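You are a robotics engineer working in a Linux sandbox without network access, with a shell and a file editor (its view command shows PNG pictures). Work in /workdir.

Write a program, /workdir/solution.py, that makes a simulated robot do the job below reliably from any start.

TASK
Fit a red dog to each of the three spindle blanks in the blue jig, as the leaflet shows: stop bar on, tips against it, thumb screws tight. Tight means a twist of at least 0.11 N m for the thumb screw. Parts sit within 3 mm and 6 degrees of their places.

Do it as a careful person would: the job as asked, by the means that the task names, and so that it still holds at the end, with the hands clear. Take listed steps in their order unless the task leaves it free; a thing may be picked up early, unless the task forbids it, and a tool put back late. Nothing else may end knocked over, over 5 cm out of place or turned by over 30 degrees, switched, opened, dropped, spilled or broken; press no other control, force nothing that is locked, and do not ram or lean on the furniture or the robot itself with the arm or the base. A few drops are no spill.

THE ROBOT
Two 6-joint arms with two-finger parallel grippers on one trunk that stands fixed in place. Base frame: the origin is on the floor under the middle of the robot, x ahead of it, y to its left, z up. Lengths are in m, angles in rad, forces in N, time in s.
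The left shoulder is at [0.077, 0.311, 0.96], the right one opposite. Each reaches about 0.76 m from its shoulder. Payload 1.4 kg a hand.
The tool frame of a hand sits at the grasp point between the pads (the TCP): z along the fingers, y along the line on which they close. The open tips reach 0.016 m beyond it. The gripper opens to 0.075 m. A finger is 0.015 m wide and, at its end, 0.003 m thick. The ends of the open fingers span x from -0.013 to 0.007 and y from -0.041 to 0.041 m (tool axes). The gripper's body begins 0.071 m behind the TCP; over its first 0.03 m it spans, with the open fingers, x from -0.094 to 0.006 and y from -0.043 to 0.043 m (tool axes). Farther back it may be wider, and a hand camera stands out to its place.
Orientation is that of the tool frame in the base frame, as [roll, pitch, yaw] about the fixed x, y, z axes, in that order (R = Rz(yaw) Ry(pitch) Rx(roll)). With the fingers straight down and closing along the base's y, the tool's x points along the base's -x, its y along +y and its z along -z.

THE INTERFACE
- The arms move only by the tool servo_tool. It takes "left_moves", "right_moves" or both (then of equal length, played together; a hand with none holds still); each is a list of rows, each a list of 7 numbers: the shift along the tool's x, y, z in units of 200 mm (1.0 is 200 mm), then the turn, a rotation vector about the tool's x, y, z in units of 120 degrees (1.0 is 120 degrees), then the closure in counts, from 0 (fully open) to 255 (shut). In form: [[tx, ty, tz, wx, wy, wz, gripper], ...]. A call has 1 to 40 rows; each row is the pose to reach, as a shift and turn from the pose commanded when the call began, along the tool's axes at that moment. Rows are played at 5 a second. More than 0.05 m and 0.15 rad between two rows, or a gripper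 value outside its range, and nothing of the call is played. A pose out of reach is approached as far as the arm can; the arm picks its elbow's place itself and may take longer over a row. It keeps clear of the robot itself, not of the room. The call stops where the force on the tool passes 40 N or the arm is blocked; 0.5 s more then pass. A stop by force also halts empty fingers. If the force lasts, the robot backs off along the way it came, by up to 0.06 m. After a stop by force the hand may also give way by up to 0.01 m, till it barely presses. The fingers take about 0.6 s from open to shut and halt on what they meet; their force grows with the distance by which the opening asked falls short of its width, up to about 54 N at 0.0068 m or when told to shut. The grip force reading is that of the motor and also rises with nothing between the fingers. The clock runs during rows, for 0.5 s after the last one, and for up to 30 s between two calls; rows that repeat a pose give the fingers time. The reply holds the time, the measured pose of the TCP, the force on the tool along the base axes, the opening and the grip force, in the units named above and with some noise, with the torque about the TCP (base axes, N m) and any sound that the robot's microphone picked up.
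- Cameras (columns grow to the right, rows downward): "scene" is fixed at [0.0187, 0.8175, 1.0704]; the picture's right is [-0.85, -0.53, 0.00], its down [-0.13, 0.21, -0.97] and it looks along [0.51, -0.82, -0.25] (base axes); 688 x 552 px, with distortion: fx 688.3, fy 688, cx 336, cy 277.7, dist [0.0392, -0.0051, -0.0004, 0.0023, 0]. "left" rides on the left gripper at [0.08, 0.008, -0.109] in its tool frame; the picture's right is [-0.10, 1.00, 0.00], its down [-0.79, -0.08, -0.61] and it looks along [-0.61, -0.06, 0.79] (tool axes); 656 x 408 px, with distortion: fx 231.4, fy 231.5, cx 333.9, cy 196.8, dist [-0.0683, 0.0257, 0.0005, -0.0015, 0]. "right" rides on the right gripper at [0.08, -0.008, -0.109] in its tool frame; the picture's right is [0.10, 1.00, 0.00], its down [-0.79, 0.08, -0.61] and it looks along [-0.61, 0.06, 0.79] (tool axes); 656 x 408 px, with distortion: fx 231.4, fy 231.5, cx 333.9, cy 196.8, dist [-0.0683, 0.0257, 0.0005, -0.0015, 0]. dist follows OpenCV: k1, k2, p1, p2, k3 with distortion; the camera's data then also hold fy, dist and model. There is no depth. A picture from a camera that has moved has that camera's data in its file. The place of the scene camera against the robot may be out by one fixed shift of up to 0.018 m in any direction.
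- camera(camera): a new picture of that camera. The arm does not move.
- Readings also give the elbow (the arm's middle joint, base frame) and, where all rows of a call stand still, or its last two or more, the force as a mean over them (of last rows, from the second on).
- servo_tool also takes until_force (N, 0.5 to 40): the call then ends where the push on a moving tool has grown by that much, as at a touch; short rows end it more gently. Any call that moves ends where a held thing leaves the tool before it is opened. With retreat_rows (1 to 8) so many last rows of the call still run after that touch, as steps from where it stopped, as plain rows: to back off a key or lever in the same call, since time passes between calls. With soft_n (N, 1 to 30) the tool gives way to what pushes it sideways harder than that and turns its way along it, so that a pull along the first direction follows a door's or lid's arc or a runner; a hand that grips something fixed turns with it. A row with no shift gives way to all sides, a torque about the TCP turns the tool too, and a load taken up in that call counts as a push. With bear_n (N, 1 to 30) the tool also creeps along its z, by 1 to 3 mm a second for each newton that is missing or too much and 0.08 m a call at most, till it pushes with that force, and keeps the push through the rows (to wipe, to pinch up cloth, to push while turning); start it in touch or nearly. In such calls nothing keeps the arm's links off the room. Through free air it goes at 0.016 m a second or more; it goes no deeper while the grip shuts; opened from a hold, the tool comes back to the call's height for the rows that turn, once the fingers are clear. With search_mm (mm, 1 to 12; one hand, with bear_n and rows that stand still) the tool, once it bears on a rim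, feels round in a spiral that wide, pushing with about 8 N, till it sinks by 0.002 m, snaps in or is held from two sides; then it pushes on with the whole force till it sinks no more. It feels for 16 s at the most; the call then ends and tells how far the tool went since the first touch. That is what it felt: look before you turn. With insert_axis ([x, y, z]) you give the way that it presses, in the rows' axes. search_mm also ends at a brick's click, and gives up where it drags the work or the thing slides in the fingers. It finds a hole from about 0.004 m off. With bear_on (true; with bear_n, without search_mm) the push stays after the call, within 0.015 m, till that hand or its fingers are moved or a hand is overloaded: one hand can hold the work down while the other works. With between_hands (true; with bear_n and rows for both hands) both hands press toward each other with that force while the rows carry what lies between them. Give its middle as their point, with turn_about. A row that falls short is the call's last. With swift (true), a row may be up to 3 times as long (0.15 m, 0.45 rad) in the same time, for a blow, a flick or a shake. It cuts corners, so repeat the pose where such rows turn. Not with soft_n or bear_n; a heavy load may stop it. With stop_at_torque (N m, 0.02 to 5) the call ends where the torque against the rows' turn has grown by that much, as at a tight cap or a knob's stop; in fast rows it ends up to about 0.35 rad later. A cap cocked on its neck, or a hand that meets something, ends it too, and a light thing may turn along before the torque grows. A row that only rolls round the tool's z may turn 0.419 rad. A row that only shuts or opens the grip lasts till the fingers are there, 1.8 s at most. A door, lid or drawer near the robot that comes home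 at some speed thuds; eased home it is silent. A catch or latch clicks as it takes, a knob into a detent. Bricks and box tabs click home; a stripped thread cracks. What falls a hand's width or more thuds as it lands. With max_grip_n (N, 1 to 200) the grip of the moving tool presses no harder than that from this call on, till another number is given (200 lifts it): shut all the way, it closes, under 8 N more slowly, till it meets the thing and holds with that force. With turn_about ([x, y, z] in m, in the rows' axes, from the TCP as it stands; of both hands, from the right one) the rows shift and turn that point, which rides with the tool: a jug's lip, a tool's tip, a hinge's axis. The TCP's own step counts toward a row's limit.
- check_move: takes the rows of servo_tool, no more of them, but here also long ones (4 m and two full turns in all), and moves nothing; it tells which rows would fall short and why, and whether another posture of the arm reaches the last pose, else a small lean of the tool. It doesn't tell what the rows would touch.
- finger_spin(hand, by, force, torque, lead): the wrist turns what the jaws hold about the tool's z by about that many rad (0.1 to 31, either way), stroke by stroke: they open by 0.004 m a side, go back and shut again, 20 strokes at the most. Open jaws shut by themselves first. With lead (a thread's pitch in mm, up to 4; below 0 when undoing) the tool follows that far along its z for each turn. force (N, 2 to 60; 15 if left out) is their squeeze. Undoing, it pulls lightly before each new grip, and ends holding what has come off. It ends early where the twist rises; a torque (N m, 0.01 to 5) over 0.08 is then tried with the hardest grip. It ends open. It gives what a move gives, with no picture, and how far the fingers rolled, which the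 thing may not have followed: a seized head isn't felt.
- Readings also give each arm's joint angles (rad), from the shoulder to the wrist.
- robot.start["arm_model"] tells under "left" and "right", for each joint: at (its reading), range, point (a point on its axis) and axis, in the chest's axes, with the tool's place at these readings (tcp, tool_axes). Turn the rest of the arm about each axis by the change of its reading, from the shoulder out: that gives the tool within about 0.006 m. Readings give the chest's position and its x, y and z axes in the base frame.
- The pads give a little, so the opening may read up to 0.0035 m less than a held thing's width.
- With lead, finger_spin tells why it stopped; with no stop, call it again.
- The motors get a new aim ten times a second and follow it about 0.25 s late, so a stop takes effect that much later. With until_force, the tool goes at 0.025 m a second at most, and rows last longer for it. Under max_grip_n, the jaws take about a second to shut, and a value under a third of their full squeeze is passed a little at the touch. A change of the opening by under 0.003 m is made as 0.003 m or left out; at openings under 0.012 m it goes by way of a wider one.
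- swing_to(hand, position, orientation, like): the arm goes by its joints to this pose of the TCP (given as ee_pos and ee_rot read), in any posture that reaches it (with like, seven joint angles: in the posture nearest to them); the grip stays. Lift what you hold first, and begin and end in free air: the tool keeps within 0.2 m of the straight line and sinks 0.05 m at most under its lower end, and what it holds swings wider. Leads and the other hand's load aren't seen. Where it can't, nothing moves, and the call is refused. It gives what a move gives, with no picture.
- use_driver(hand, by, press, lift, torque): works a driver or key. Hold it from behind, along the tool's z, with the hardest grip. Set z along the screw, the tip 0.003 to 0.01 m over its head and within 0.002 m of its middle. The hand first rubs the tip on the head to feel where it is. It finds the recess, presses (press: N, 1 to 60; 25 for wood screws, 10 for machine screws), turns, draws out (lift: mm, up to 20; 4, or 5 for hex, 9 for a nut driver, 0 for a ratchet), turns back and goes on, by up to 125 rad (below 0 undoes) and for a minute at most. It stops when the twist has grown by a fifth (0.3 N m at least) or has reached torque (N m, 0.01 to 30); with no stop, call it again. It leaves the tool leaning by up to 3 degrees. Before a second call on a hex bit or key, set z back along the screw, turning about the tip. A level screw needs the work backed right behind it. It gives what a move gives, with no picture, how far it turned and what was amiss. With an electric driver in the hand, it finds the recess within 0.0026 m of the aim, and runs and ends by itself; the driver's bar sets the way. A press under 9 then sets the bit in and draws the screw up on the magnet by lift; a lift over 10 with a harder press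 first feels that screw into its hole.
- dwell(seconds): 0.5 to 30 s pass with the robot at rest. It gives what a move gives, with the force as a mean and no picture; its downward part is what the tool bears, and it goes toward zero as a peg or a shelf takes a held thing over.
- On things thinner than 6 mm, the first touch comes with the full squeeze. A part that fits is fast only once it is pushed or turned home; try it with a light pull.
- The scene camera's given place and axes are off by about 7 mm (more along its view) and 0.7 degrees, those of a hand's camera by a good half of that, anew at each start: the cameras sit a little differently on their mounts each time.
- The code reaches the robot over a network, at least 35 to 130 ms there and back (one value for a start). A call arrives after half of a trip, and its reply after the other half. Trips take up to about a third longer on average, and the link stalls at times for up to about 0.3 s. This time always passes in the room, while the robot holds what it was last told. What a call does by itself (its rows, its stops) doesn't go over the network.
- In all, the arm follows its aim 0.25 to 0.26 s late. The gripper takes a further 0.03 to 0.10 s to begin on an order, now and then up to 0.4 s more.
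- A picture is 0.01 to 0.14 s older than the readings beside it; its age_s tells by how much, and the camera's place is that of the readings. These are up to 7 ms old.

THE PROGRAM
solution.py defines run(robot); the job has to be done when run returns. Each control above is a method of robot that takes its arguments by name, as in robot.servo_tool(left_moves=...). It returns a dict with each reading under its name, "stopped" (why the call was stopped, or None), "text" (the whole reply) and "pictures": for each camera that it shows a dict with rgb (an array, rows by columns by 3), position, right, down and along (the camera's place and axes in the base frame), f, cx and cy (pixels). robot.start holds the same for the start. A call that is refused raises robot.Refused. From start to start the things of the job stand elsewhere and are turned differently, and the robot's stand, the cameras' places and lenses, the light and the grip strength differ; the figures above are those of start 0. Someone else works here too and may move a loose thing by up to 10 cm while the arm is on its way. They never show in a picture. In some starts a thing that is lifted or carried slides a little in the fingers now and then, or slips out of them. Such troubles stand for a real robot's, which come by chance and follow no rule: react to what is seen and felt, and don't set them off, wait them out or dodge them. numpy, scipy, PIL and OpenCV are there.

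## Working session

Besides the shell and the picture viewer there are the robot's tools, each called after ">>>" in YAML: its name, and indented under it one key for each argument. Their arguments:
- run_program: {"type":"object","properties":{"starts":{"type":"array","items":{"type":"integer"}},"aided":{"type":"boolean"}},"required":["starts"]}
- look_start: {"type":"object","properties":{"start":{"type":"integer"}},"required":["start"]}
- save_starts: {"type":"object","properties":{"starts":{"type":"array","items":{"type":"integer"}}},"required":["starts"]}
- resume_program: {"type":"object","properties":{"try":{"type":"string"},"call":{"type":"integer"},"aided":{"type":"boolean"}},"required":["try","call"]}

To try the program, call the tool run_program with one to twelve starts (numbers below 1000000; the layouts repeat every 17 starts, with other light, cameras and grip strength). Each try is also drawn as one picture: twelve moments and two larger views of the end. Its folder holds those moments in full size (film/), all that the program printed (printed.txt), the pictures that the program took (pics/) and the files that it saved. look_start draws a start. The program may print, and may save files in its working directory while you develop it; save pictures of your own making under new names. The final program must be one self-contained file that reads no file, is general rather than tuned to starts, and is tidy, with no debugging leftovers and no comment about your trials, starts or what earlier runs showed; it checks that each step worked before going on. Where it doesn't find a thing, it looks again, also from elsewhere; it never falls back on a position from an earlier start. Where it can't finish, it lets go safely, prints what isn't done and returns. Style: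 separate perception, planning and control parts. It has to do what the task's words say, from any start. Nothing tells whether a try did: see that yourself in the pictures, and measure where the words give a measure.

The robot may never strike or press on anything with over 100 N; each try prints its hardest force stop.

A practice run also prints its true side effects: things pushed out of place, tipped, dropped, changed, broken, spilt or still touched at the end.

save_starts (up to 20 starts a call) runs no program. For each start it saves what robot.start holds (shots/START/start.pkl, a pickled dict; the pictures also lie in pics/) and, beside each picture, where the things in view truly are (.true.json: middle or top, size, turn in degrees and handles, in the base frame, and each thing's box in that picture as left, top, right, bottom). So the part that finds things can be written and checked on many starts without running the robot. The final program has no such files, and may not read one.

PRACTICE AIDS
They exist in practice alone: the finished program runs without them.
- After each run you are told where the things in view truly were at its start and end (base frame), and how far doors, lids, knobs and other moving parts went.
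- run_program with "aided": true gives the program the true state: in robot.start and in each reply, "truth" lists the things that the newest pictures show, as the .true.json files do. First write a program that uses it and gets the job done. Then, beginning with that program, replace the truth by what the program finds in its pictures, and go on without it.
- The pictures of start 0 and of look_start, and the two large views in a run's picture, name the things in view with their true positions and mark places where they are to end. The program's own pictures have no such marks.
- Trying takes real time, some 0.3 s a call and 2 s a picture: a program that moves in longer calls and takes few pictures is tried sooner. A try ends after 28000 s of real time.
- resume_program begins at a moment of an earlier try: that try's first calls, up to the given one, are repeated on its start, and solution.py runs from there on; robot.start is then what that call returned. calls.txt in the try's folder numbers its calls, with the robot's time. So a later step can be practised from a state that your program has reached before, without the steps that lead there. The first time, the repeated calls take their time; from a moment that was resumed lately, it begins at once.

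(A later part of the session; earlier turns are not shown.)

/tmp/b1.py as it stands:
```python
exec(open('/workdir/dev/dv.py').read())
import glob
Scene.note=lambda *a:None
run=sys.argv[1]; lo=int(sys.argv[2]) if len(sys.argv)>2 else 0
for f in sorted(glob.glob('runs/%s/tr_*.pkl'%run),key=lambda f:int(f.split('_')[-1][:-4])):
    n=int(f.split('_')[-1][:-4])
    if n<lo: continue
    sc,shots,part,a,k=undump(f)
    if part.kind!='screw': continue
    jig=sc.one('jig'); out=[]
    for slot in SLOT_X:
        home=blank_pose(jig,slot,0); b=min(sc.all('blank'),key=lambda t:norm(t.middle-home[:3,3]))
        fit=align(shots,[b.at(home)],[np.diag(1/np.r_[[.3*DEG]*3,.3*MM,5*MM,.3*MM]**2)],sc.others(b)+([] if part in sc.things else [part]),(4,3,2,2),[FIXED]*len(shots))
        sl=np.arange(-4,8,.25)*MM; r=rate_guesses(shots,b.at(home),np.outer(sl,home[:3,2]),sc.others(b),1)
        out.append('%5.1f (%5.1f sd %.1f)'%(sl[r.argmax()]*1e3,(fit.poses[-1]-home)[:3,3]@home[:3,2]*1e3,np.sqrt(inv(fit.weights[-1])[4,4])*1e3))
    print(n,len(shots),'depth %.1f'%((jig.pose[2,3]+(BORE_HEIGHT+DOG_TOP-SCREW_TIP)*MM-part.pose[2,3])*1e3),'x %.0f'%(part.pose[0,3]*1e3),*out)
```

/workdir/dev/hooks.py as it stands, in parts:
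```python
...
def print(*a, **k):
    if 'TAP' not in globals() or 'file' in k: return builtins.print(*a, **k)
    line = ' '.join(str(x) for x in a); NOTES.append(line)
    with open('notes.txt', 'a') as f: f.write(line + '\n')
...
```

View /tmp/a.png

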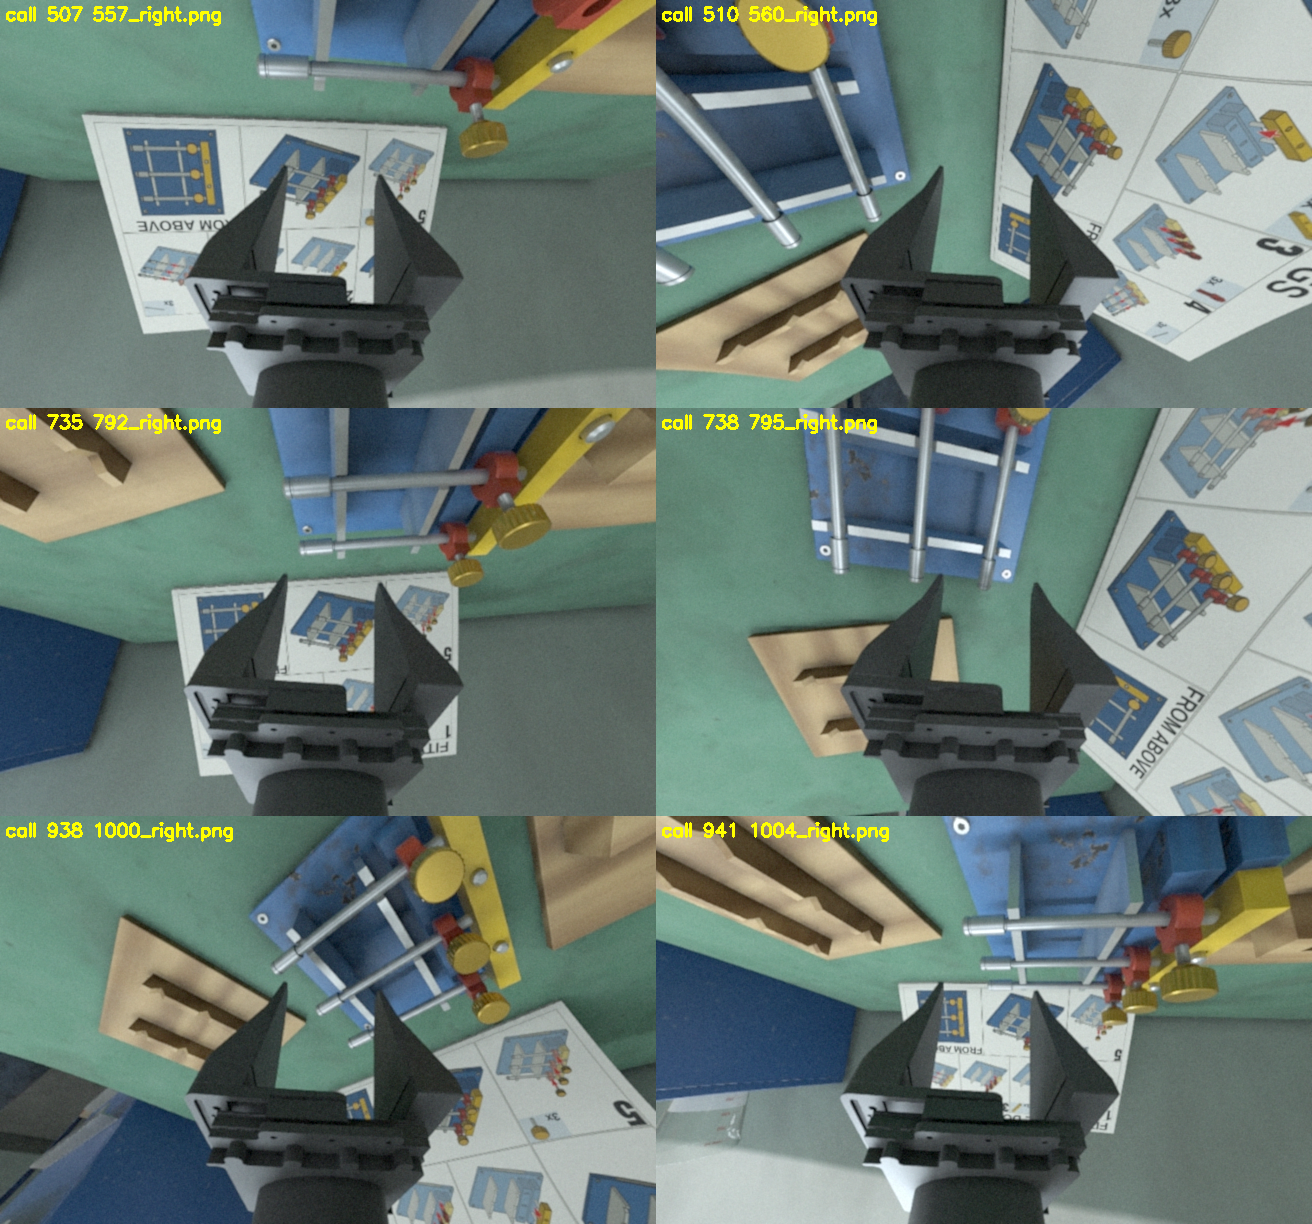

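```bash
cd /workdir && cat > /tmp/z.py <<'E'
import cv2,numpy as np
def crop(f,x0,y0,x1,y1,s):
    i=cv2.imread('runs/044_start63/pics/'+f)[y0:y1,x0:x1]
    i=(255*(i/255.)**.75).astype('uint8')
    return cv2.resize(i,None,fx=s,fy=s,interpolation=cv2.INTER_CUBIC)
a=crop('557_right.png',240,20,540,160,4); b=crop('792_right.png',260,40,560,190,4)
cv2.imwrite('/tmp/a.png',np.vstack([a,b]))
E
python3 /tmp/z.py; sed -n 1,140p src/20_models.py
```

```text
# ======================================================================================
# Basics: drawings of the things and of the hands
# ======================================================================================

class Shape:
    """A drawing made in mm and kept in m: edges for the cameras, convex solids for clearance.

    An edge point with a radius stands for the flank of a cylinder around that point.
    """

    def __init__(self, step):
        self.step = step
        self.strokes, self.solids, self.corners, self.colours = [], [], [], []

    def stroke(self, points, directions, radius=0.0):
        """Adds one edge, as points with their directions."""
        number = np.full(len(points), len(self.strokes))
        self.strokes.append((points * MM, np.broadcast_to(directions, points.shape),
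                             np.full(len(points), radius * MM), number))

    def line(self, start, end, radius=0.0):
        start, end = np.array(start, float), np.array(end, float)
        count = max(1, round(norm(end - start) / self.step))
        share = (np.arange(count)[:, None] + 0.5) / count
        self.stroke(start + share * (end - start), unit(end - start), radius)

    def chain(self, points, closed=True):
        for k in range(len(points) - (not closed)):
            self.line(points[k], points[(k + 1) % len(points)])

    def arc(self, centre, plane, radius, first=0.0, last=2 * np.pi):
        count = max(8, round((last - first) * radius / self.step))
        angle = first + (np.arange(count)[:, None] + 0.5) * (last - first) / count
        u, v = plane
        self.stroke(centre + radius * (np.cos(angle) * u + np.sin(angle) * v),
                    np.cos(angle) * v - np.sin(angle) * u)

    def solid(self, points, colour=None):
        """Adds the convex hull of some points, without any edges."""
        hull = ConvexHull(np.array(points, float))
        self.solids.append(np.unique(hull.equations.round(5), axis=0) * [1, 1, 1, MM])
        self.corners.append(hull.points[hull.vertices] * MM)
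        self.colours.append(colour)

    def prism(self, outline, offset, foot=True):
        """The edges of an outline swept along an offset; foot tells whether its start shows."""
        near = np.array(outline, float)
        if foot:
            self.chain(near)
        self.chain(near + offset)
        for corner in near:
            self.line(corner, corner + offset)

    def box(self, x, y, z, foot=False, colour=None):
        outline = [(x[i], y[j], z[0]) for i, j in ((0, 0), (1, 0), (1, 1), (0, 1))]
        self.prism(outline, (z[1] - z[0]) * Z, foot)
        self.solid(grid(x, y, z), colour)

    def cylinder(self, start, end, radius, colour=None):
        """Adds a round solid, without any edges."""
        u, v = across(np.subtract(end, start))
        angle = np.arange(16)[:, None] * np.pi / 8
        rim = radius * (np.cos(angle) * u + np.sin(angle) * v)
        self.solid(np.r_[start + rim, end + rim], colour)

    def rod(self, start, end, radius, rims=(True, True), colour=None):
        """A cylinder with its two flanks, and with those of its rims that show."""
        for flank in (radius, -radius):
            self.line(start, end, flank)
        for drawn, centre in zip(rims, (start, end)):
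            if drawn:
                self.arc(centre, across(np.subtract(end, start)), radius)
        self.cylinder(start, end, radius, colour)

    def notched_plate(self, place, thickness, half_length, foot, top, pitch, half_width, depth):
        """An upright plate with three V notches; place maps (along, through, up) to a point."""
        crest = [(-half_length, top)]
        for middle in (-pitch, 0, pitch):
            crest += [(middle - half_width, top), (middle, top - depth), (middle + half_width, top)]
        crest += [(half_length, top)]
        outline = [(-half_length, foot)] + crest + [(half_length, foot)]
        self.prism([place(a, 0, up) for a, up in outline],
                   np.subtract(place(0, thickness, 0), place(0, 0, 0)))
        for k in range(0, 12, 3):
            tooth = crest[max(k - 1, 0):k + 3]
            tooth += [(tooth[0][0], 0), (tooth[-1][0], 0)]
            self.solid([place(a, t, up) for a, up in tooth for t in (0, thickness)])

    def finish(self):
        """Gathers the edges into arrays and works out the bounds."""
        if self.strokes:
            self.points, self.directions, self.radii, self.numbers = (
                np.concatenate(column) for column in zip(*self.strokes))
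        self.spheres = [(c.mean(0), norm(c - c.mean(0), axis=1).max()) for c in self.corners]
        every = np.concatenate(self.corners)
        self.low, self.high = every.min(0), every.max(0)
        self.middle, self.size = (self.low + self.high) / 2, norm(self.high - self.low) / 2
        return self

    def skin(self, spacing):
        """Points spread over the faces of the solids, and the solid that each lies on."""
        points, owners = [], []
        for number, corners in enumerate(self.corners):
            spread = []
            for a, b, c in corners[ConvexHull(corners).simplices]:
                count = int(max(norm(b - a), norm(c - a), norm(c - b)) / spacing * 2) + 1
                shares = grid(*[np.linspace(0, 1, count + 1)] * 2)
                spread.append(a + shares[shares.sum(1) < 1.001] @ [b - a, c - a])
            spread = np.concatenate(spread)
            kept = np.unique((spread / spacing).round(), axis=0, return_index=True)[1]
            points.append(np.r_[corners, spread[kept]])
            owners.append(np.full(len(points[-1]), number))
        return np.concatenate(points), np.concatenate(owners)

    def edge_points(self, eye, chosen=slice(None)):
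        """Where the edges lie for an eye at a point of the shape's frame."""
        points, directions = self.points[chosen], self.directions[chosen]
        radii = self.radii[chosen, None]
        sight = eye - points
        sight -= directions * np.sum(sight * directions, axis=1, keepdims=True)
        sine = np.clip(np.abs(radii) / (norm(sight, axis=1, keepdims=True) + 1e-9), 0, 1)
        sight = unit(sight)
        return (points + radii * np.sqrt(1 - sine ** 2) * np.cross(directions, sight)
                + np.abs(radii) * sine * sight)

    def hides(self, eye, points, swell):
        """Which points the solids hide from an eye, all in the shape's frame."""
        hidden = np.zeros(len(points), bool)
        rays = points - eye
        lengths = norm(rays, axis=1) + 1e-9
        for planes, (centre, radius) in zip(self.solids, self.spheres):
            along = np.clip(rays @ (centre - eye) / lengths ** 2, 0, 1)
            near = np.nonzero(norm(eye + along[:, None] * rays - centre, axis=1)
                              < radius + abs(swell))[0]
            if len(near):
                slope = rays[near] @ planes[:, :3].T
                slope[slope == 0] = 1e-12
                crossing = (swell - planes[:, :3] @ eye - planes[:, 3]) / slope
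                enters = np.where(slope < 0, crossing, 0).max(1)
                leaves = np.where(slope > 0, crossing, 1).min(1)
```

View /tmp/a.png

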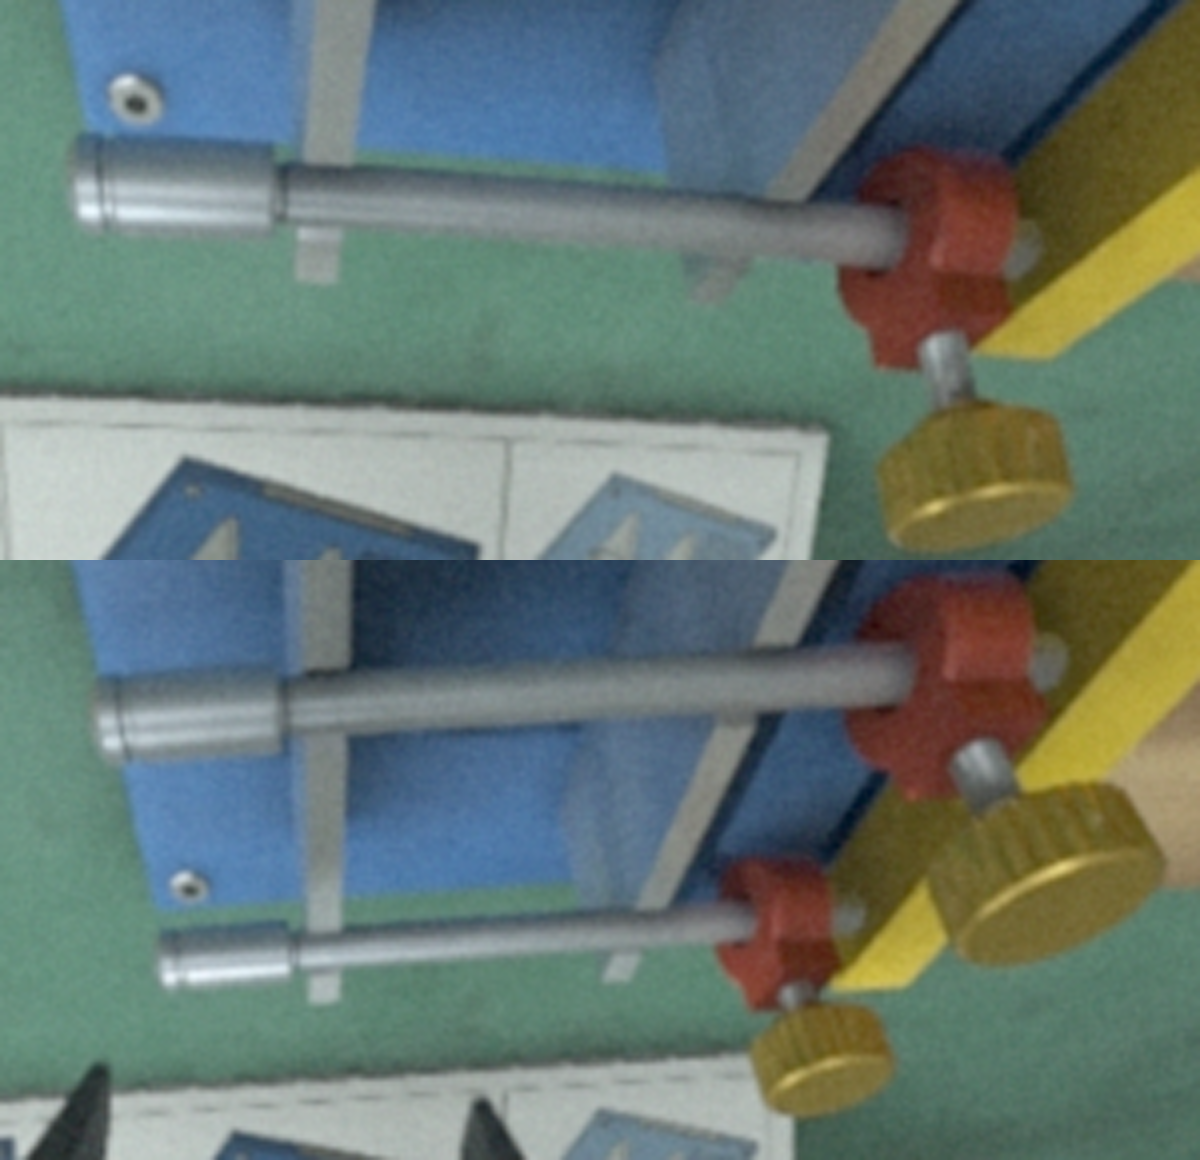

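```bash
cd /workdir && cat > /tmp/z.py <<'E'
import cv2,numpy as np
def crop(f,x0,y0,x1,y1,s):
    i=cv2.imread('runs/044_start63/pics/'+f)[y0:y1,x0:x1]
    i=(255*(i/255.)**.75).astype('uint8')
    return cv2.resize(i,None,fx=s,fy=s,interpolation=cv2.INTER_CUBIC)
a=crop('1000_right.png',240,20,540,250,4); b=crop('1004_right.png',290,70,590,220,4)
cv2.imwrite('/tmp/a.png',np.vstack([a,b]))
E
python3 /tmp/z.py; tail -40 runs/044_start63/printed.txt | cut -c1-220; head -30 runs/044_start63/moves.txt | cut -c1-200
```

```text
survey@64 . stop_bar@108 . fdog@145 .. mdog@188 . ndog@223 s-1.2 fblank@279 s-0.8 mblank@326 s0.0 nblank@373 !!far thumb screw: the screw is not where it was@381
 aside search search search search ... s-1.2 T27:0.13/0.19 T36:0.21/0.26 fscrew@671 .. s-0.5 T27:0.13/0.16 T36:0.24/0.27 mscrew@882 . s-0.2 T27:0.15/0.19 T36:0.27/0.32 nscrew@1068 end@1069 
SUMMARY all done clock 2102.6 cpu 268 MB 324
3 0 0.035 0.0 0 0.32043197192897654 0.640381031244136 1.0394367825407467 1.2991444632946392 1.4173383702817086 -0.5396372729175576 0.0016541590469342227 0.006066035013832294 -0.005966850310299421 -0.0
7 0 0.035 0.0 0 0.906212009513157 0.41746514576973526 1.733953715376008 0.6478327162383648 2.400873911317885 1.2654784757058317 -0.0023221551216676684 -0.0008046687320191204 -0.0013711177766819738 0.0
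11 0 0.035 0.0 0 -0.37929631911024475 0.9844728557498998 0.842170437449785 1.2959233745577214 0.9400337599834669 -1.1776435635551996 -0.0037810425269985126 -0.0024719935132084814 0.005728203161086354 
14 0 0.035 0.0 0 0.6878820793079242 0.961254709001254 0.912222553179342 0.9734477089851996 1.9789247085287593 0.8892358974028499 0.00267151289410672 0.0021719518054773568 0.003205370513845396 0.003460
17 0 0.035 0.0 0 0.32290514814734367 1.1488661881038127 0.78442515392795 0.7389758216833813 1.0658196282433519 1.8788127796457605 0.0015049481418342725 0.0027335456565862337 -0.00100465613752998 0.006
20 0 0.035 0.0 0 0.7318296745975392 0.8246783094202312 1.234198120755084 0.5632302897991641 1.9286675065209211 0.9903759128734316 0.0006857179530299629 0.0017158764124323156 0.010707195163928152 -0.01
23 0 0.035 0.0 0 0.05313097165792819 0.7036750304024634 1.323414328654211 0.8505836294169029 1.5675072478212528 1.8205219333379508 0.0002646807834727205 0.0009810012478862484 0.004584203171427603 -0.0
26 0 0.035 0.0 0 -0.325637822695851 0.34903532527643333 1.8138257084537914 1.001677096415008 1.5725837481052318 1.8286783659333412 0.0011110026660311467 -0.0003319087460418313 0.0013184699874642103 0.
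29 0 0.035 0.0 0 0.18230921565942299 0.4736426396520256 1.7827401417816395 1.008734837412657 1.2177993185915064 1.341438863841703 0.0005557247281402222 0.004917001685072864 -0.0014737181290398471 0.00
32 0 0.035 0.0 0 -0.5177400365822981 0.05735323037568063 1.7281758106381442 1.3778338500610459 1.5752374396827398 -0.5176916925523424 0.0016091814082525024 -0.00300414776584073 -0.0008607848628381376 
35 1 0.035 0.0 0 0.45327191342697165 0.4910539924606456 1.2814234527806236 1.0863755220444729 1.6106191420264628 0.7172467563265422 0.0008874980700609436 0.0021572475840394567 -0.0003035787545035973 -
39 1 0.035 0.0 0 0.9526251271295619 0.8579690943445647 1.2029709458966142 0.4820005530540401 2.4131313668838095 1.7140441520415712 0.0013377796514421059 0.0019082279676196912 0.001053015302358462 0.00
43 1 0.035 0.0 0 -0.44809378717772314 0.4785487236274739 1.723511321480721 0.8986166638560475 0.8571583700424289 1.775855160083813 -0.0008985165373877613 -0.0014221770065263595 0.0014340136641015633 -
46 1 0.035 0.0 0 0.18794067641305762 0.9135590431645264 1.0473402818174766 1.1072550152045153 1.227894197530027 1.8126604555405474 0.0030954404226183063 -0.0016546175210727654 0.004721466623172743 -0.
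49 1 0.035 0.0 0 0.5300099853407729 0.4140910826261498 2.0900152256434747 -0.2866482882791277 1.8037622309942776 0.3362596065550748 -0.0009974955314230316 0.0031984584482405154 0.00140041095709309 -0.
52 1 0.035 0.0 0 0.22321262096024874 0.8639831798613364 1.204226888507196 0.7731515737308916 0.7356596545463766 -1.4453445799212645 0.0001411109745921013 -0.008588049581932933 0.014526736063565915 -0.
55 1 0.035 0.0 0 0.10936236100322767 0.8675662613356625 0.9690892358620969 1.0182380494085104 1.4725811345444608 -1.2401842735023778 8.84320365505814e-05 0.003181834723347765 -0.009304126148305558 0.0
58 1 0.035 0.0 0 -0.008651628142250817 0.8565190568000118 1.1551444841401337 1.340952108258675 1.7163557905793696 -1.4851135356666871 0.0018829248971723314 0.007636130945689379 1.4410338545545187e-05 
61 1 0.035 0.0 0 0.6316333371805607 0.39898776592184426 1.7648838527668265 1.0370074545081658 1.5655387835581693 -1.439956508539385 0.002708033879411098 0.003985600652960941 -0.008695561048813527 0.00
64 1 0.035 0.0 0 -0.5113551064120614 0.05342809990464048 1.7134154920018034 1.392033848351369 1.5840105185595128 -0.5112408996641333 0.0016104463980147754 0.00146523423662797 -0.0016759785124458304 0.
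66 0 0.035 0.0 0 0.2403580610697994 1.126499951446858 0.798049956495502 0.6276490683156144 1.769682510587246 0.5650085000210479 0.001240298705081494 0.005886776444477659 -0.0060215267597800715 -0.0046
69 0 0.035 0.0 0 0.06099753761819257 1.0575068918612485 1.0666984937413342 0.5214077449521786 0.7447206187516386 -1.9041447706213939 0.0004471585405250583 -0.001955484827470544 0.0005803824391619195 0
73 0 0.035 0.0 0 0.0792291770833473 1.1181149366588308 0.9587792038086838 0.5312645034905796 1.0853621598142964 -0.4708688555442709 -0.0010944347824041467 0.0024170566131771487 -0.004251830621426533 0
75 0 0.006 0.0 0 0.08409689404671439 1.1479135392010011 0.9727087659860958 0.4983367647477088 1.0917057458686517 -0.46878663312878405 -0.0007844426773634811 0.0025887974816645176 0.000437004525587148 
77 0 0.006 0.0 0 0.08804038399168083 1.1598403607522367 0.9995371126057095 0.45383630076944215 1.0959087414359285 -0.46604456556798746 -0.002272694974491035 0.004380523453276108 -0.013356298425139523 
79 0 0.006 0.0 0 0.08804038399168082 1.1598403607522367 0.9995371126057095 0.45383630076944215 1.0959087414359285 -0.46604456556798746 -0.0011477560465881914 0.0027860606748097982 0.005973627826565853
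81 0 0.006 0.0 0 0.08804038399168082 1.1598403607522367 0.9995371126057095 0.45383630076944215 1.0959087414359285 -0.4660445655679874 -0.001997361064110706 0.0023270287103758225 -0.00090824866358441 -
83 0 0.006 0.0 0 0.0880403839916808 1.1598403607522367 0.9995371126057095 0.45383630076944215 1.0959087414359283 -0.4660445655679874 -0.0010000355040552245 0.0034995466572551592 -0.007275162884834874 
85 0 0.006 0.0 0 0.08804038399168083 1.159840360752236 0.9995371126057108 0.4538363007694417 1.0959087414359283 -0.4660445655679874 -0.0009334110895539843 0.0023461222187552977 -0.004254975722433496 0
87 0 0.006 0.0 0 0.08804038399168083 1.1598403607522367 0.9995371126057095 0.45383630076944215 1.0959087414359285 -0.4660445655679874 -0.0007174534392436482 0.004855055076699477 -0.0035326502274445337
```

View /tmp/a.png

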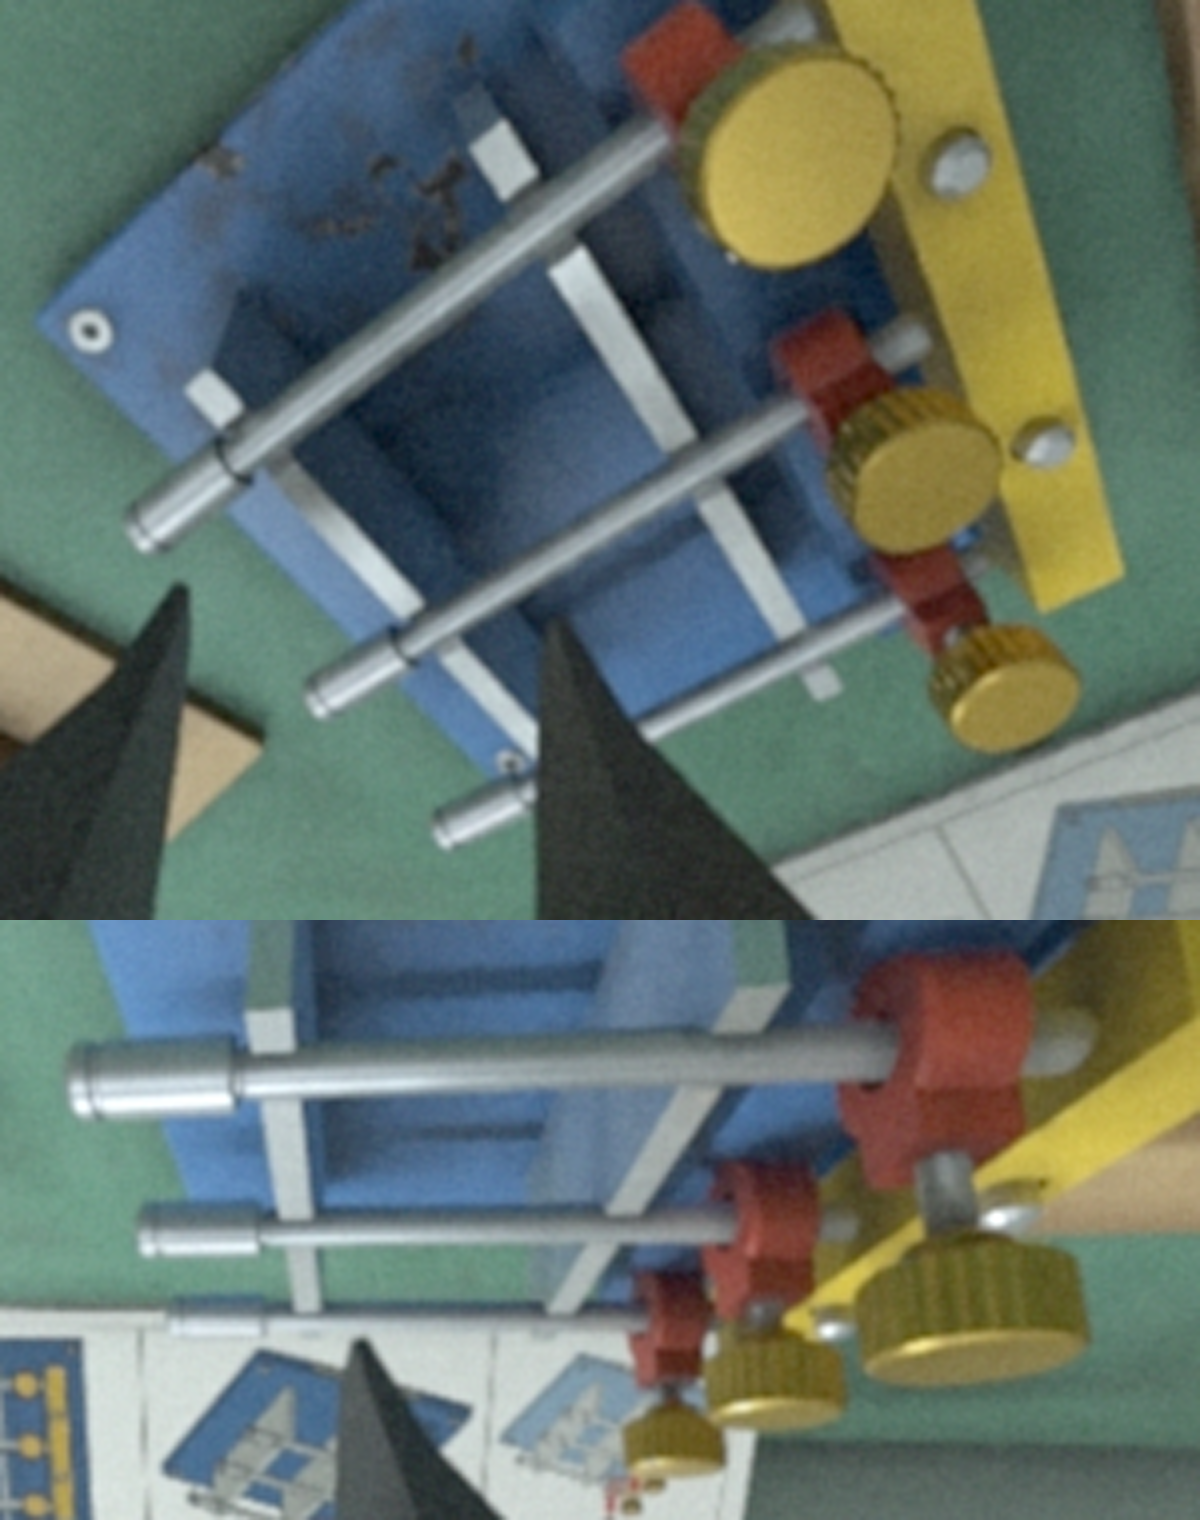

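```bash
cd /workdir && python3 /tmp/b1.py 044_start63 600 2>&1 | tail -70; ls runs/044_start63/film; sed -n 140,300p src/20_models.py
```

```text
600 1 depth 10.9 x 590  -0.8 (  0.1 sd 0.5)   4.5 ( -0.1 sd 5.0)   7.5 ( -0.0 sd 5.0)
606 1 depth 11.0 x 590   3.8 ( -1.2 sd 0.4)   7.2 ( -0.1 sd 5.0)   6.8 ( -0.0 sd 5.0)
612 1 depth 11.3 x 590   4.2 ( -1.0 sd 0.4)   0.2 ( -0.1 sd 5.0)   6.0 (  0.0 sd 5.0)
618 1 depth 11.4 x 590  -1.0 ( -0.1 sd 0.6)   1.8 ( -0.1 sd 5.0)   6.2 (  0.0 sd 5.0)
624 1 depth 11.6 x 590  -1.2 (  0.6 sd 0.6)   3.5 ( -0.2 sd 5.0)   6.5 (  0.0 sd 5.0)
630 1 depth 12.0 x 590  -0.5 ( -1.0 sd 0.4)   1.5 ( -0.8 sd 1.0)   2.3 (  0.0 sd 5.0)
636 1 depth 12.0 x 590   4.5 (  0.2 sd 0.5)   1.5 (  0.1 sd 0.5)   4.2 ( -0.0 sd 5.0)
642 1 depth 14.0 x 590  -0.8 ( -1.2 sd 0.4)  -1.2 (  0.0 sd 0.5)   4.0 (  0.0 sd 5.0)
648 1 depth 12.8 x 590   1.8 ( -1.0 sd 0.4)   6.0 ( -0.0 sd 0.4)   4.5 ( -0.0 sd 5.0)
654 1 depth 13.0 x 590  -0.8 ( -1.2 sd 0.4)  -1.0 ( -0.3 sd 0.5)   4.0 (  0.0 sd 5.0)
663 1 depth 13.2 x 590   0.0 ( -1.1 sd 0.5)  -2.0 ( -0.0 sd 0.4)   5.0 (  0.0 sd 5.0)
670 1 depth 13.4 x 590  -0.5 ( -1.1 sd 0.4)  -1.2 ( -1.1 sd 0.4)   3.8 ( -0.0 sd 5.0)
682 1 depth 90.5 x 393  -4.0 (  0.0 sd 5.0)  -4.0 (  0.0 sd 5.0)  -4.0 (  0.0 sd 5.0)
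684 1 depth 90.5 x 393  -4.0 (  0.0 sd 5.0)  -4.0 (  0.0 sd 5.0)  -4.0 (  0.0 sd 5.0)
706 2 depth -12.9 x 533  -3.0 ( -0.9 sd 0.7)  -2.8 ( -0.7 sd 0.7)  -1.0 ( -1.2 sd 0.6)
710 2 depth -1.0 x 536  -3.5 (  0.3 sd 1.0)  -2.0 ( -0.5 sd 0.6)  -2.0 ( -2.2 sd 0.6)
714 2 depth -9.8 x 534  -4.0 ( -1.6 sd 0.8)  -1.5 ( -0.4 sd 0.6)  -0.2 ( -1.8 sd 0.7)
718 2 depth 5.8 x 532  -4.0 ( -0.1 sd 0.9)  -0.8 ( -0.7 sd 0.6)  -0.2 ( -1.6 sd 0.6)
724 2 depth 5.5 x 536  -2.5 ( -1.0 sd 0.6)  -3.3 ( -1.1 sd 0.7)  -3.5 ( -1.7 sd 0.6)
741 1 depth 7.3 x 535   6.0 (  0.2 sd 4.9)   1.5 ( -0.0 sd 5.0)   3.0 ( -0.1 sd 5.0)
743 1 depth 7.2 x 535   5.2 (  0.0 sd 5.0)  -2.0 ( -0.1 sd 5.0)   6.0 ( -0.4 sd 5.0)
750 1 depth 6.9 x 535   3.0 (  0.0 sd 5.0)   5.2 (  0.0 sd 4.9)   4.2 ( -0.1 sd 5.0)
756 1 depth 7.2 x 535  -2.0 (  0.0 sd 5.0)   6.0 ( -0.1 sd 5.0)   6.2 ( -0.8 sd 0.2)
762 1 depth 7.5 x 535   5.0 (  0.1 sd 5.0)   4.0 ( -0.1 sd 5.0)   3.8 (  0.2 sd 0.4)
768 1 depth 7.9 x 535   0.2 (  0.1 sd 5.0)   7.0 ( -0.0 sd 5.0)   5.0 ( -0.1 sd 0.3)
774 1 depth 8.3 x 535   3.0 (  0.0 sd 5.0)   4.8 ( -0.1 sd 5.0)   5.8 ( -1.1 sd 0.3)
780 1 depth 8.4 x 535   1.2 ( -0.0 sd 5.0)   7.0 ( -0.0 sd 5.0)   5.0 ( -1.0 sd 0.3)
786 1 depth 9.0 x 535   7.5 (  0.0 sd 5.0)   6.0 ( -0.1 sd 5.0)   4.5 ( -0.2 sd 0.5)
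792 1 depth 9.4 x 535   5.0 (  0.1 sd 5.0)   6.0 ( -0.0 sd 5.0)  -1.0 ( -0.1 sd 0.4)
798 1 depth 9.3 x 535   3.3 (  0.0 sd 5.0)   7.2 ( -0.1 sd 5.0)   4.5 ( -0.2 sd 0.3)
804 1 depth 9.8 x 535   3.3 (  0.0 sd 5.0)   5.8 ( -0.0 sd 5.0)   5.5 (  0.2 sd 0.3)
810 1 depth 10.3 x 535   4.5 (  0.1 sd 5.0)   6.8 ( -0.1 sd 5.0)   4.5 ( -1.0 sd 0.3)
816 1 depth 10.7 x 535   7.5 (  0.0 sd 5.0)   6.8 ( -0.0 sd 4.9)   4.2 ( -0.9 sd 0.3)
822 1 depth 11.1 x 535   6.0 (  0.1 sd 5.0)   7.5 ( -0.1 sd 5.0)  -1.5 (  0.0 sd 0.5)
828 1 depth 11.1 x 535   5.8 (  0.0 sd 5.0)   5.5 ( -0.1 sd 5.0)  -1.2 ( -0.8 sd 0.3)
834 1 depth 11.6 x 535   6.8 (  0.1 sd 5.0)   7.8 ( -0.1 sd 5.0)   3.8 (  0.0 sd 0.4)
840 1 depth 11.7 x 535  -1.5 (  0.1 sd 4.9)   7.0 ( -0.0 sd 5.0)   5.5 ( -0.0 sd 0.3)
846 1 depth 12.1 x 535   4.0 (  0.0 sd 5.0)   5.8 ( -0.1 sd 5.0)   4.5 ( -0.5 sd 0.3)
852 1 depth 12.5 x 535   7.5 (  0.1 sd 5.0)   6.5 ( -0.1 sd 5.0)  -1.2 ( -1.0 sd 0.3)
858 1 depth 12.9 x 535   3.5 (  0.2 sd 5.0)   7.5 ( -0.0 sd 5.0)  -0.5 ( -0.4 sd 0.4)
864 1 depth 13.1 x 535   3.5 (  0.1 sd 5.0)   7.8 ( -0.1 sd 5.0)  -1.0 ( -0.9 sd 0.3)
874 1 depth 13.1 x 535   3.8 (  0.1 sd 5.0)   6.5 ( -0.1 sd 4.9)   5.2 ( -1.0 sd 0.3)
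881 1 depth 12.9 x 535   3.3 (  0.1 sd 5.0)   7.8 (  0.0 sd 4.9)  -1.0 ( -0.9 sd 0.3)
893 1 depth 94.1 x 413  -1.0 (  1.1 sd 0.8)   0.5 (  0.0 sd 5.0)  -1.5 ( -0.0 sd 5.0)
895 1 depth 93.6 x 414  -1.5 ( -1.6 sd 0.5)  -0.5 ( -0.0 sd 5.0)   0.5 ( -0.0 sd 5.0)
917 2 depth -6.9 x 476  -4.0 ( -0.9 sd 0.3)  -1.5 ( -1.0 sd 0.3)  -1.8 ( -0.8 sd 0.2)
921 2 depth 5.5 x 477   4.0 ( -1.3 sd 0.4)   0.0 ( -0.0 sd 0.2)   2.0 (  2.4 sd 0.3)
927 2 depth 6.5 x 479   5.2 ( -1.7 sd 0.4)   0.0 ( -0.0 sd 0.2)   2.3 (  2.3 sd 0.3)
944 1 depth 7.5 x 480  -2.8 (  2.4 sd 0.9)  -2.0 (  0.1 sd 5.0)   5.2 ( -0.2 sd 5.0)
946 1 depth 7.2 x 480  -3.0 (  1.9 sd 0.8)   1.5 (  0.1 sd 5.0)   1.2 (  0.1 sd 2.0)
953 1 depth 7.3 x 480   1.5 (  1.0 sd 0.9)   2.3 (  0.1 sd 5.0)   6.2 ( -0.2 sd 5.0)
959 1 depth 7.8 x 480   2.0 (  1.8 sd 1.0)   4.5 (  0.1 sd 4.9)   5.0 ( -1.2 sd 0.4)
965 1 depth 8.2 x 480   1.5 (  1.7 sd 0.9)  -1.8 (  0.1 sd 5.0)   4.8 ( -1.5 sd 0.3)
971 1 depth 8.6 x 480  -4.0 (  1.5 sd 0.9)  -1.5 (  0.0 sd 5.0)   5.2 (  0.1 sd 0.5)
977 1 depth 8.9 x 480   2.8 (  1.5 sd 0.9)   4.8 (  0.1 sd 5.0)   5.5 ( -0.3 sd 0.7)
983 1 depth 9.4 x 480   2.5 (  1.8 sd 0.9)   0.2 (  0.2 sd 5.0)   6.0 ( -1.2 sd 0.3)
989 1 depth 9.7 x 480   0.5 (  1.9 sd 1.1)   2.0 (  0.1 sd 5.0)   6.0 (  0.1 sd 0.5)
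995 1 depth 10.2 x 480  -3.8 (  1.7 sd 0.9)   1.5 (  0.1 sd 5.0)   5.2 ( -1.1 sd 0.2)
1001 1 depth 10.5 x 480   2.8 (  1.4 sd 0.9)  -2.0 (  0.2 sd 5.0)   5.8 ( -0.3 sd 0.4)
1007 1 depth 11.0 x 480   3.0 ( -0.4 sd 1.1)   7.2 (  0.1 sd 4.9)   3.5 ( -1.0 sd 0.4)
1013 1 depth 11.4 x 480   2.3 (  1.4 sd 0.9)   0.0 (  0.2 sd 5.0)   3.5 ( -0.5 sd 0.7)
1019 1 depth 11.8 x 480  -3.8 (  1.5 sd 1.0)  -2.8 (  0.1 sd 5.0)   1.5 ( -1.1 sd 0.2)
1025 1 depth 12.1 x 480   2.5 (  0.4 sd 1.1)   7.0 (  0.2 sd 5.0)   3.0 ( -0.3 sd 0.3)
1031 1 depth 12.6 x 480   3.5 (  1.4 sd 1.3)   7.2 (  0.1 sd 5.0)   3.3 ( -0.3 sd 0.6)
1037 1 depth 13.0 x 480  -3.5 (  1.3 sd 1.0)   7.8 (  0.1 sd 5.0)   2.3 (  0.6 sd 0.3)
1043 1 depth 13.5 x 480   1.0 (  1.9 sd 1.1)   1.0 (  0.2 sd 5.0)   7.0 (  0.1 sd 0.5)
1049 1 depth 13.4 x 480   3.3 (  1.7 sd 0.9)  -3.3 (  0.1 sd 5.0)   3.5 (  0.3 sd 0.4)
1060 1 depth 13.4 x 480   3.8 (  1.2 sd 1.0)  -2.3 (  0.1 sd 5.0)   3.5 ( -0.2 sd 0.5)
1067 1 depth 13.4 x 480   3.0 (  1.5 sd 1.0)  -2.3 (  0.1 sd 4.9)   3.8 ( -0.2 sd 0.4)
00_0s.png
01_54s.png
02_108s.png
03_215s.png
04_334s.png
05_526s.png
06_735s.png
07_958s.png
08_1184s.png
09_1459s.png
10_1795s.png
11_2103s.png
                leaves = np.where(slope > 0, crossing, 1).min(1)
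                hidden[near] |= np.maximum(enters, 0) < np.minimum(leaves, 1)
        return hidden

    def distances(self, points, limit):
        """Distance of each point from the solids, up to a limit; below zero inside."""
        result = np.full(len(points), limit)
        near = np.nonzero(((points > self.low - limit) & (points < self.high + limit)).all(1))[0]
        if len(near):
            for planes in self.solids:
                outside = (points[near] @ planes[:, :3].T + planes[:, 3]).max(1)
                result[near] = np.minimum(result[near], outside)
        return result


# Measures of the jig, the boards and the parts, in mm.
SLOT_X = (55.0, 0.0, -55.0)
SLOT_TOP, PIN_BLOCK_TOP, PIN_TOP, BORE_HEIGHT, BLANK_HEIGHT = 47.0, 44.0, 72.5, 59.1, 58.2
PIN_X, PIN_Y = 27.5, 26.0
BOARD_TOP, DOG_RAIL_TOP, SCREW_RAIL_TOP = 10.0, 46.0, 32.0
RAIL_X = (60.0, 0.0, -60.0)
RACK_Y, RACK_HEIGHT = (-50.0, 0.0, 50.0), 30.0
DOG_TOP, DOG_TAIL, DOG_ON_EDGE = 16.4, 45.0, 78.3 * DEG
HEAD_RADIUS, HEAD_HEIGHT, COLLAR_END, SCREW_LENGTH = 11.0, 11.0, 15.4, 34.6
BLANK_LENGTH, BLANK_COLLAR = 140.0, 115.0
LEVEL = (X, Y)


def draw_jig():
    """Origin on the table under the middle slot; x along the slots, y toward the pins."""
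    shape = Shape(2.5)
    shape.box((-94.4, 94.4), (-127.5, 51.3), (0, 11.6), colour='blue')
    shape.box((-74.9, 74.9), (-11.05, 11.05), (11.6, SLOT_TOP), colour='blue')
    shape.box((-74.9, 74.9), (18.1, 33.7), (11.6, PIN_BLOCK_TOP), colour='blue')
    for x in SLOT_X:
        shape.chain([(x + 3.33 * i, 6.28 * j, SLOT_TOP)
                     for i, j in ((-1, -1), (1, -1), (1, 1), (-1, 1))])
    for x in (-PIN_X, PIN_X):
        shape.rod((x, PIN_Y, PIN_BLOCK_TOP), (x, PIN_Y, PIN_TOP - 1.6), 4, (False, True))
        shape.arc((x, PIN_Y, PIN_TOP), LEVEL, 2.5)
    for face in (-30.1, -92.15):
        shape.notched_plate(lambda a, t, up: (a, face + t, up), 6.25, 71.1, 11.6, 59.7,
                            SLOT_X[0], 6.94, 7.1)
    for x, y in grid((-85.15, 85.15), (-118.25, 42.05)):
        shape.arc((x, y, 14), LEVEL, 4.36)
    return shape.finish()


def draw_dog_board(stocked):
    """Origin on the table under the middle dog; x along the rails."""
    shape = Shape(3)
    for x in RAIL_X if stocked else ():
        bore = np.array([x, 0, DOG_RAIL_TOP + 12])
        shape.rod(bore - 5.9 * X, bore + 5.9 * X, 12.1, colour='red')
    shape.box((-100, 100), (-105, 105), (0, BOARD_TOP), colour='wood')
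    shape.box((-85, 85), (-14, 14), (BOARD_TOP, DOG_RAIL_TOP), colour='wood')
    shape.box((-85, 85), (-84, -56), (BOARD_TOP, SCREW_RAIL_TOP), colour='wood')
    for x in RAIL_X:
        shape.arc((x, -70, SCREW_RAIL_TOP), LEVEL, 3.4)
    return shape.finish()


def draw_blank_board(stocked):
    """Origin on the table under the middle blank; x along the blanks, toward their collars."""
    shape = Shape(3)
    for y in RACK_Y if stocked else ():
        tip = np.array([-BLANK_LENGTH / 2, y, RACK_HEIGHT])
        shape.rod(tip, tip + BLANK_COLLAR * X, 4, (True, False), 'steel')
        shape.rod(tip + BLANK_COLLAR * X, tip + BLANK_LENGTH * X, 5.8, colour='steel')
    shape.box((-100, 100), (-105, 105), (0, BOARD_TOP), colour='wood')
    for face in (-54, 30):
        shape.notched_plate(lambda a, t, up: (face + t, a, up), 8, 66, BOARD_TOP, 31.4,
                            RACK_Y[2], 6.9, 7.0)
    return shape.finish()


def draw_leaflet():
    """Origin on the table under the middle of the sheet's lower edge; x away from the reader."""
    shape = Shape(6)
    sheet = [(0, -210, 2), (0, 210, 2), (138, 210, 265), (138, -210, 265)]
    shape.chain(sheet)
    shape.solid(sheet + [(4, -210, 0), (4, 210, 0), (190, -210, 0), (190, 210, 0)], 'white')
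    return shape.finish()


def draw_bar():
    """Origin in the middle; y along the bar, z along its holes."""
    shape = Shape(2)
    shape.box((-8, 8), (-70, 70), (-11, 11), foot=True, colour='yellow')
    for y, z in grid((-PIN_X, PIN_X), (-11, 11)):
        shape.arc((0, y, z), LEVEL, 4.27)
    return shape.finish()


def draw_dog():
    """Origin in the bore; x along the bore, z toward the threaded hole."""
    shape = Shape(1)
    half, radius, boss, tail = 5.9, 12.1, 7.05, 3.0
    upper, lower = np.arccos(boss / radius), np.arccos(tail / radius)
    for x in (-half, half):
        shape.arc((x, 0, 0), (Y, Z), radius, -lower, upper)
        shape.arc((x, 0, 0), (Y, Z), radius, np.pi - upper, np.pi + lower)
        shape.arc((x, 0, 0), (Y, Z), 4.3)
        for sign in (-1, 1):
            shape.line((x, sign * boss, radius * np.sin(upper)), (x, sign * boss, DOG_TOP))
            shape.line((x, sign * tail, -radius * np.sin(lower)), (x, sign * tail, -DOG_TAIL))
    shape.rod((-half, 0, 0), (half, 0, 0), radius, (False, False), 'red')
    for width, z in ((boss, DOG_TOP), (tail, -DOG_TAIL)):
        shape.chain([(i * half, j * width, z) for i, j in ((-1, -1), (1, -1), (1, 1), (-1, 1))])
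        shape.solid(grid((-half, half), (-width, width), (0, z)), 'red')
    shape.arc((0, 0, DOG_TOP), LEVEL, 2.8)
    return shape.finish()


def draw_blank():
    """Origin in the middle; z from the tip toward the collar."""
    shape = Shape(1.5)
    half = BLANK_LENGTH / 2
    shape.rod((1 - half) * Z, (BLANK_COLLAR - half) * Z, 4, (True, False), 'steel')
    shape.rod((BLANK_COLLAR - half) * Z, (half - 1.4) * Z, 5.8, colour='steel')
    for end, chamfer, radius in ((-half, -1, 3), (half, 1.4, 4.4)):
        shape.arc(end * Z, LEVEL, radius)
        shape.cylinder((end - chamfer) * Z, end * Z, radius, 'steel')
    return shape.finish()


def draw_screw():
    """Origin in the middle of the head; z from the tip toward the head."""
    shape = Shape(1)
    top = HEAD_HEIGHT / 2
    shape.rod(top * Z, -top * Z, HEAD_RADIUS, colour='yellow')
    shape.rod(-top * Z, (top - COLLAR_END) * Z, 5.2, (False, True), 'yellow')
    shape.rod((top - COLLAR_END) * Z, (top - SCREW_LENGTH) * Z, 2.5, (False, True), 'steel')
    return shape.finish()


def draw_furniture():
    """The table, the robot's own stand and the cabinet to its right, in the base frame."""
    shape = Shape(10)
    shape.solid(grid((150, 1200), (-900, 900), (600, TABLE_TOP / MM)))
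    shape.solid(grid((-200, 175), (-450, 450), (600, 930)))
    shape.solid(grid((430, 1200), (-1200, -560), (600, 1100)))
    return shape.finish()


def draw_worktop():
    """The part of the table's top on which things are looked for, in the base frame."""
    shape = Shape(10)
    shape.solid(grid((215, 950), (-560, 650), (TABLE_TOP / MM - 1, TABLE_TOP / MM)))
    return shape.finish()


def draw_unknown():
    """Where things may stand before the table has been surveyed, in the base frame."""
    shape = Shape(10)
    shape.solid(grid((150, 1200), (-900, 900), (600, 785)))
    shape.solid([(x, y, z) for x, z in ((680, 740), (800, 1010), (1200, 740), (1200, 1010))
                 for y in (-900, 900)])
    return shape.finish()
```

```bash
cd /workdir && ls runs/044_start63 | grep -v -E '^(tr_|ck_|recog)' ; ls runs | tail -30; ls runs/044_start63/pics | tail -5; ls dev; grep -rl "0\.798" runs/044_start63 --include=*.txt --include=*.json | head
```

```text
calls.txt
film
film.png
moves.txt
notes.txt
pics
printed.txt
solution.py
042_start40
042_start41
042_start42
042_start44
042_start45
042_start46
042_start47
042_start48
042_start49
042_start51
043_start52
043_start53
043_start54
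043_start55
043_start56
043_start57
043_start58
043_start59
043_start60
043_start61
044_start62
044_start63
044_start64
044_start65
044_start66
044_start67
044_start68
044_start69
044_start70
044_start71
988_left.png
989_right.json
989_right.png
993_right.json
993_right.png
__pycache__
cam.py
dv.py
ed.py
explore.py
fitblank.py
fitdog.py
fitfing.py
fitjig.py
hooks.py
jigs.pkl
kin.py
kinerr.py
kp.py
lib.py
load.py
models0.py
mont.py
names.py
near.py
off.py
resume.txt
show.sh
smoke.py
summ.py
t1.py
t10.py
t11.py
t12.py
t13.py
t14.py
t15.py
t2.py
t3.py
t4.py
t5.py
t6.py
t7.py
t8.py
t9.py
vis0.py
x_all.py
x_bar.py
x_ctl.py
x_ctl2.py
x_dog.py
x_id.py
x_ins.py
x_kick.py
x_rad.py
x_scr.py
x_scr2.py
x_scr3.py
x_settle.py
x_survey.py
zoom.py
runs/044_start63/moves.txt
runs/044_start63/pics/016_left.json
runs/044_start63/pics/735_left.json
runs/044_start63/pics/125_right.json
runs/044_start63/pics/131_right.json
runs/044_start63/pics/414_right.json
runs/044_start63/pics/120_right.json
```

```bash
cd /workdir && python3 - <<'E'
import cv2,numpy as np,glob
fs=sorted(glob.glob('runs/044_start63/film/*.png'))[7:]
for f in fs: print(f,cv2.imread(f).shape)
ims=[cv2.imread(f) for f in fs[1:]]
cv2.imwrite('/tmp/a.png',np.vstack([np.hstack(ims[:2]),np.hstack(ims[2:4])]))
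E
```

```text
runs/044_start63/film/07_958s.png (400, 640, 3)
runs/044_start63/film/08_1184s.png (400, 640, 3)
runs/044_start63/film/09_1459s.png (400, 640, 3)
runs/044_start63/film/10_1795s.png (400, 640, 3)
runs/044_start63/film/11_2103s.png (400, 640, 3)
```

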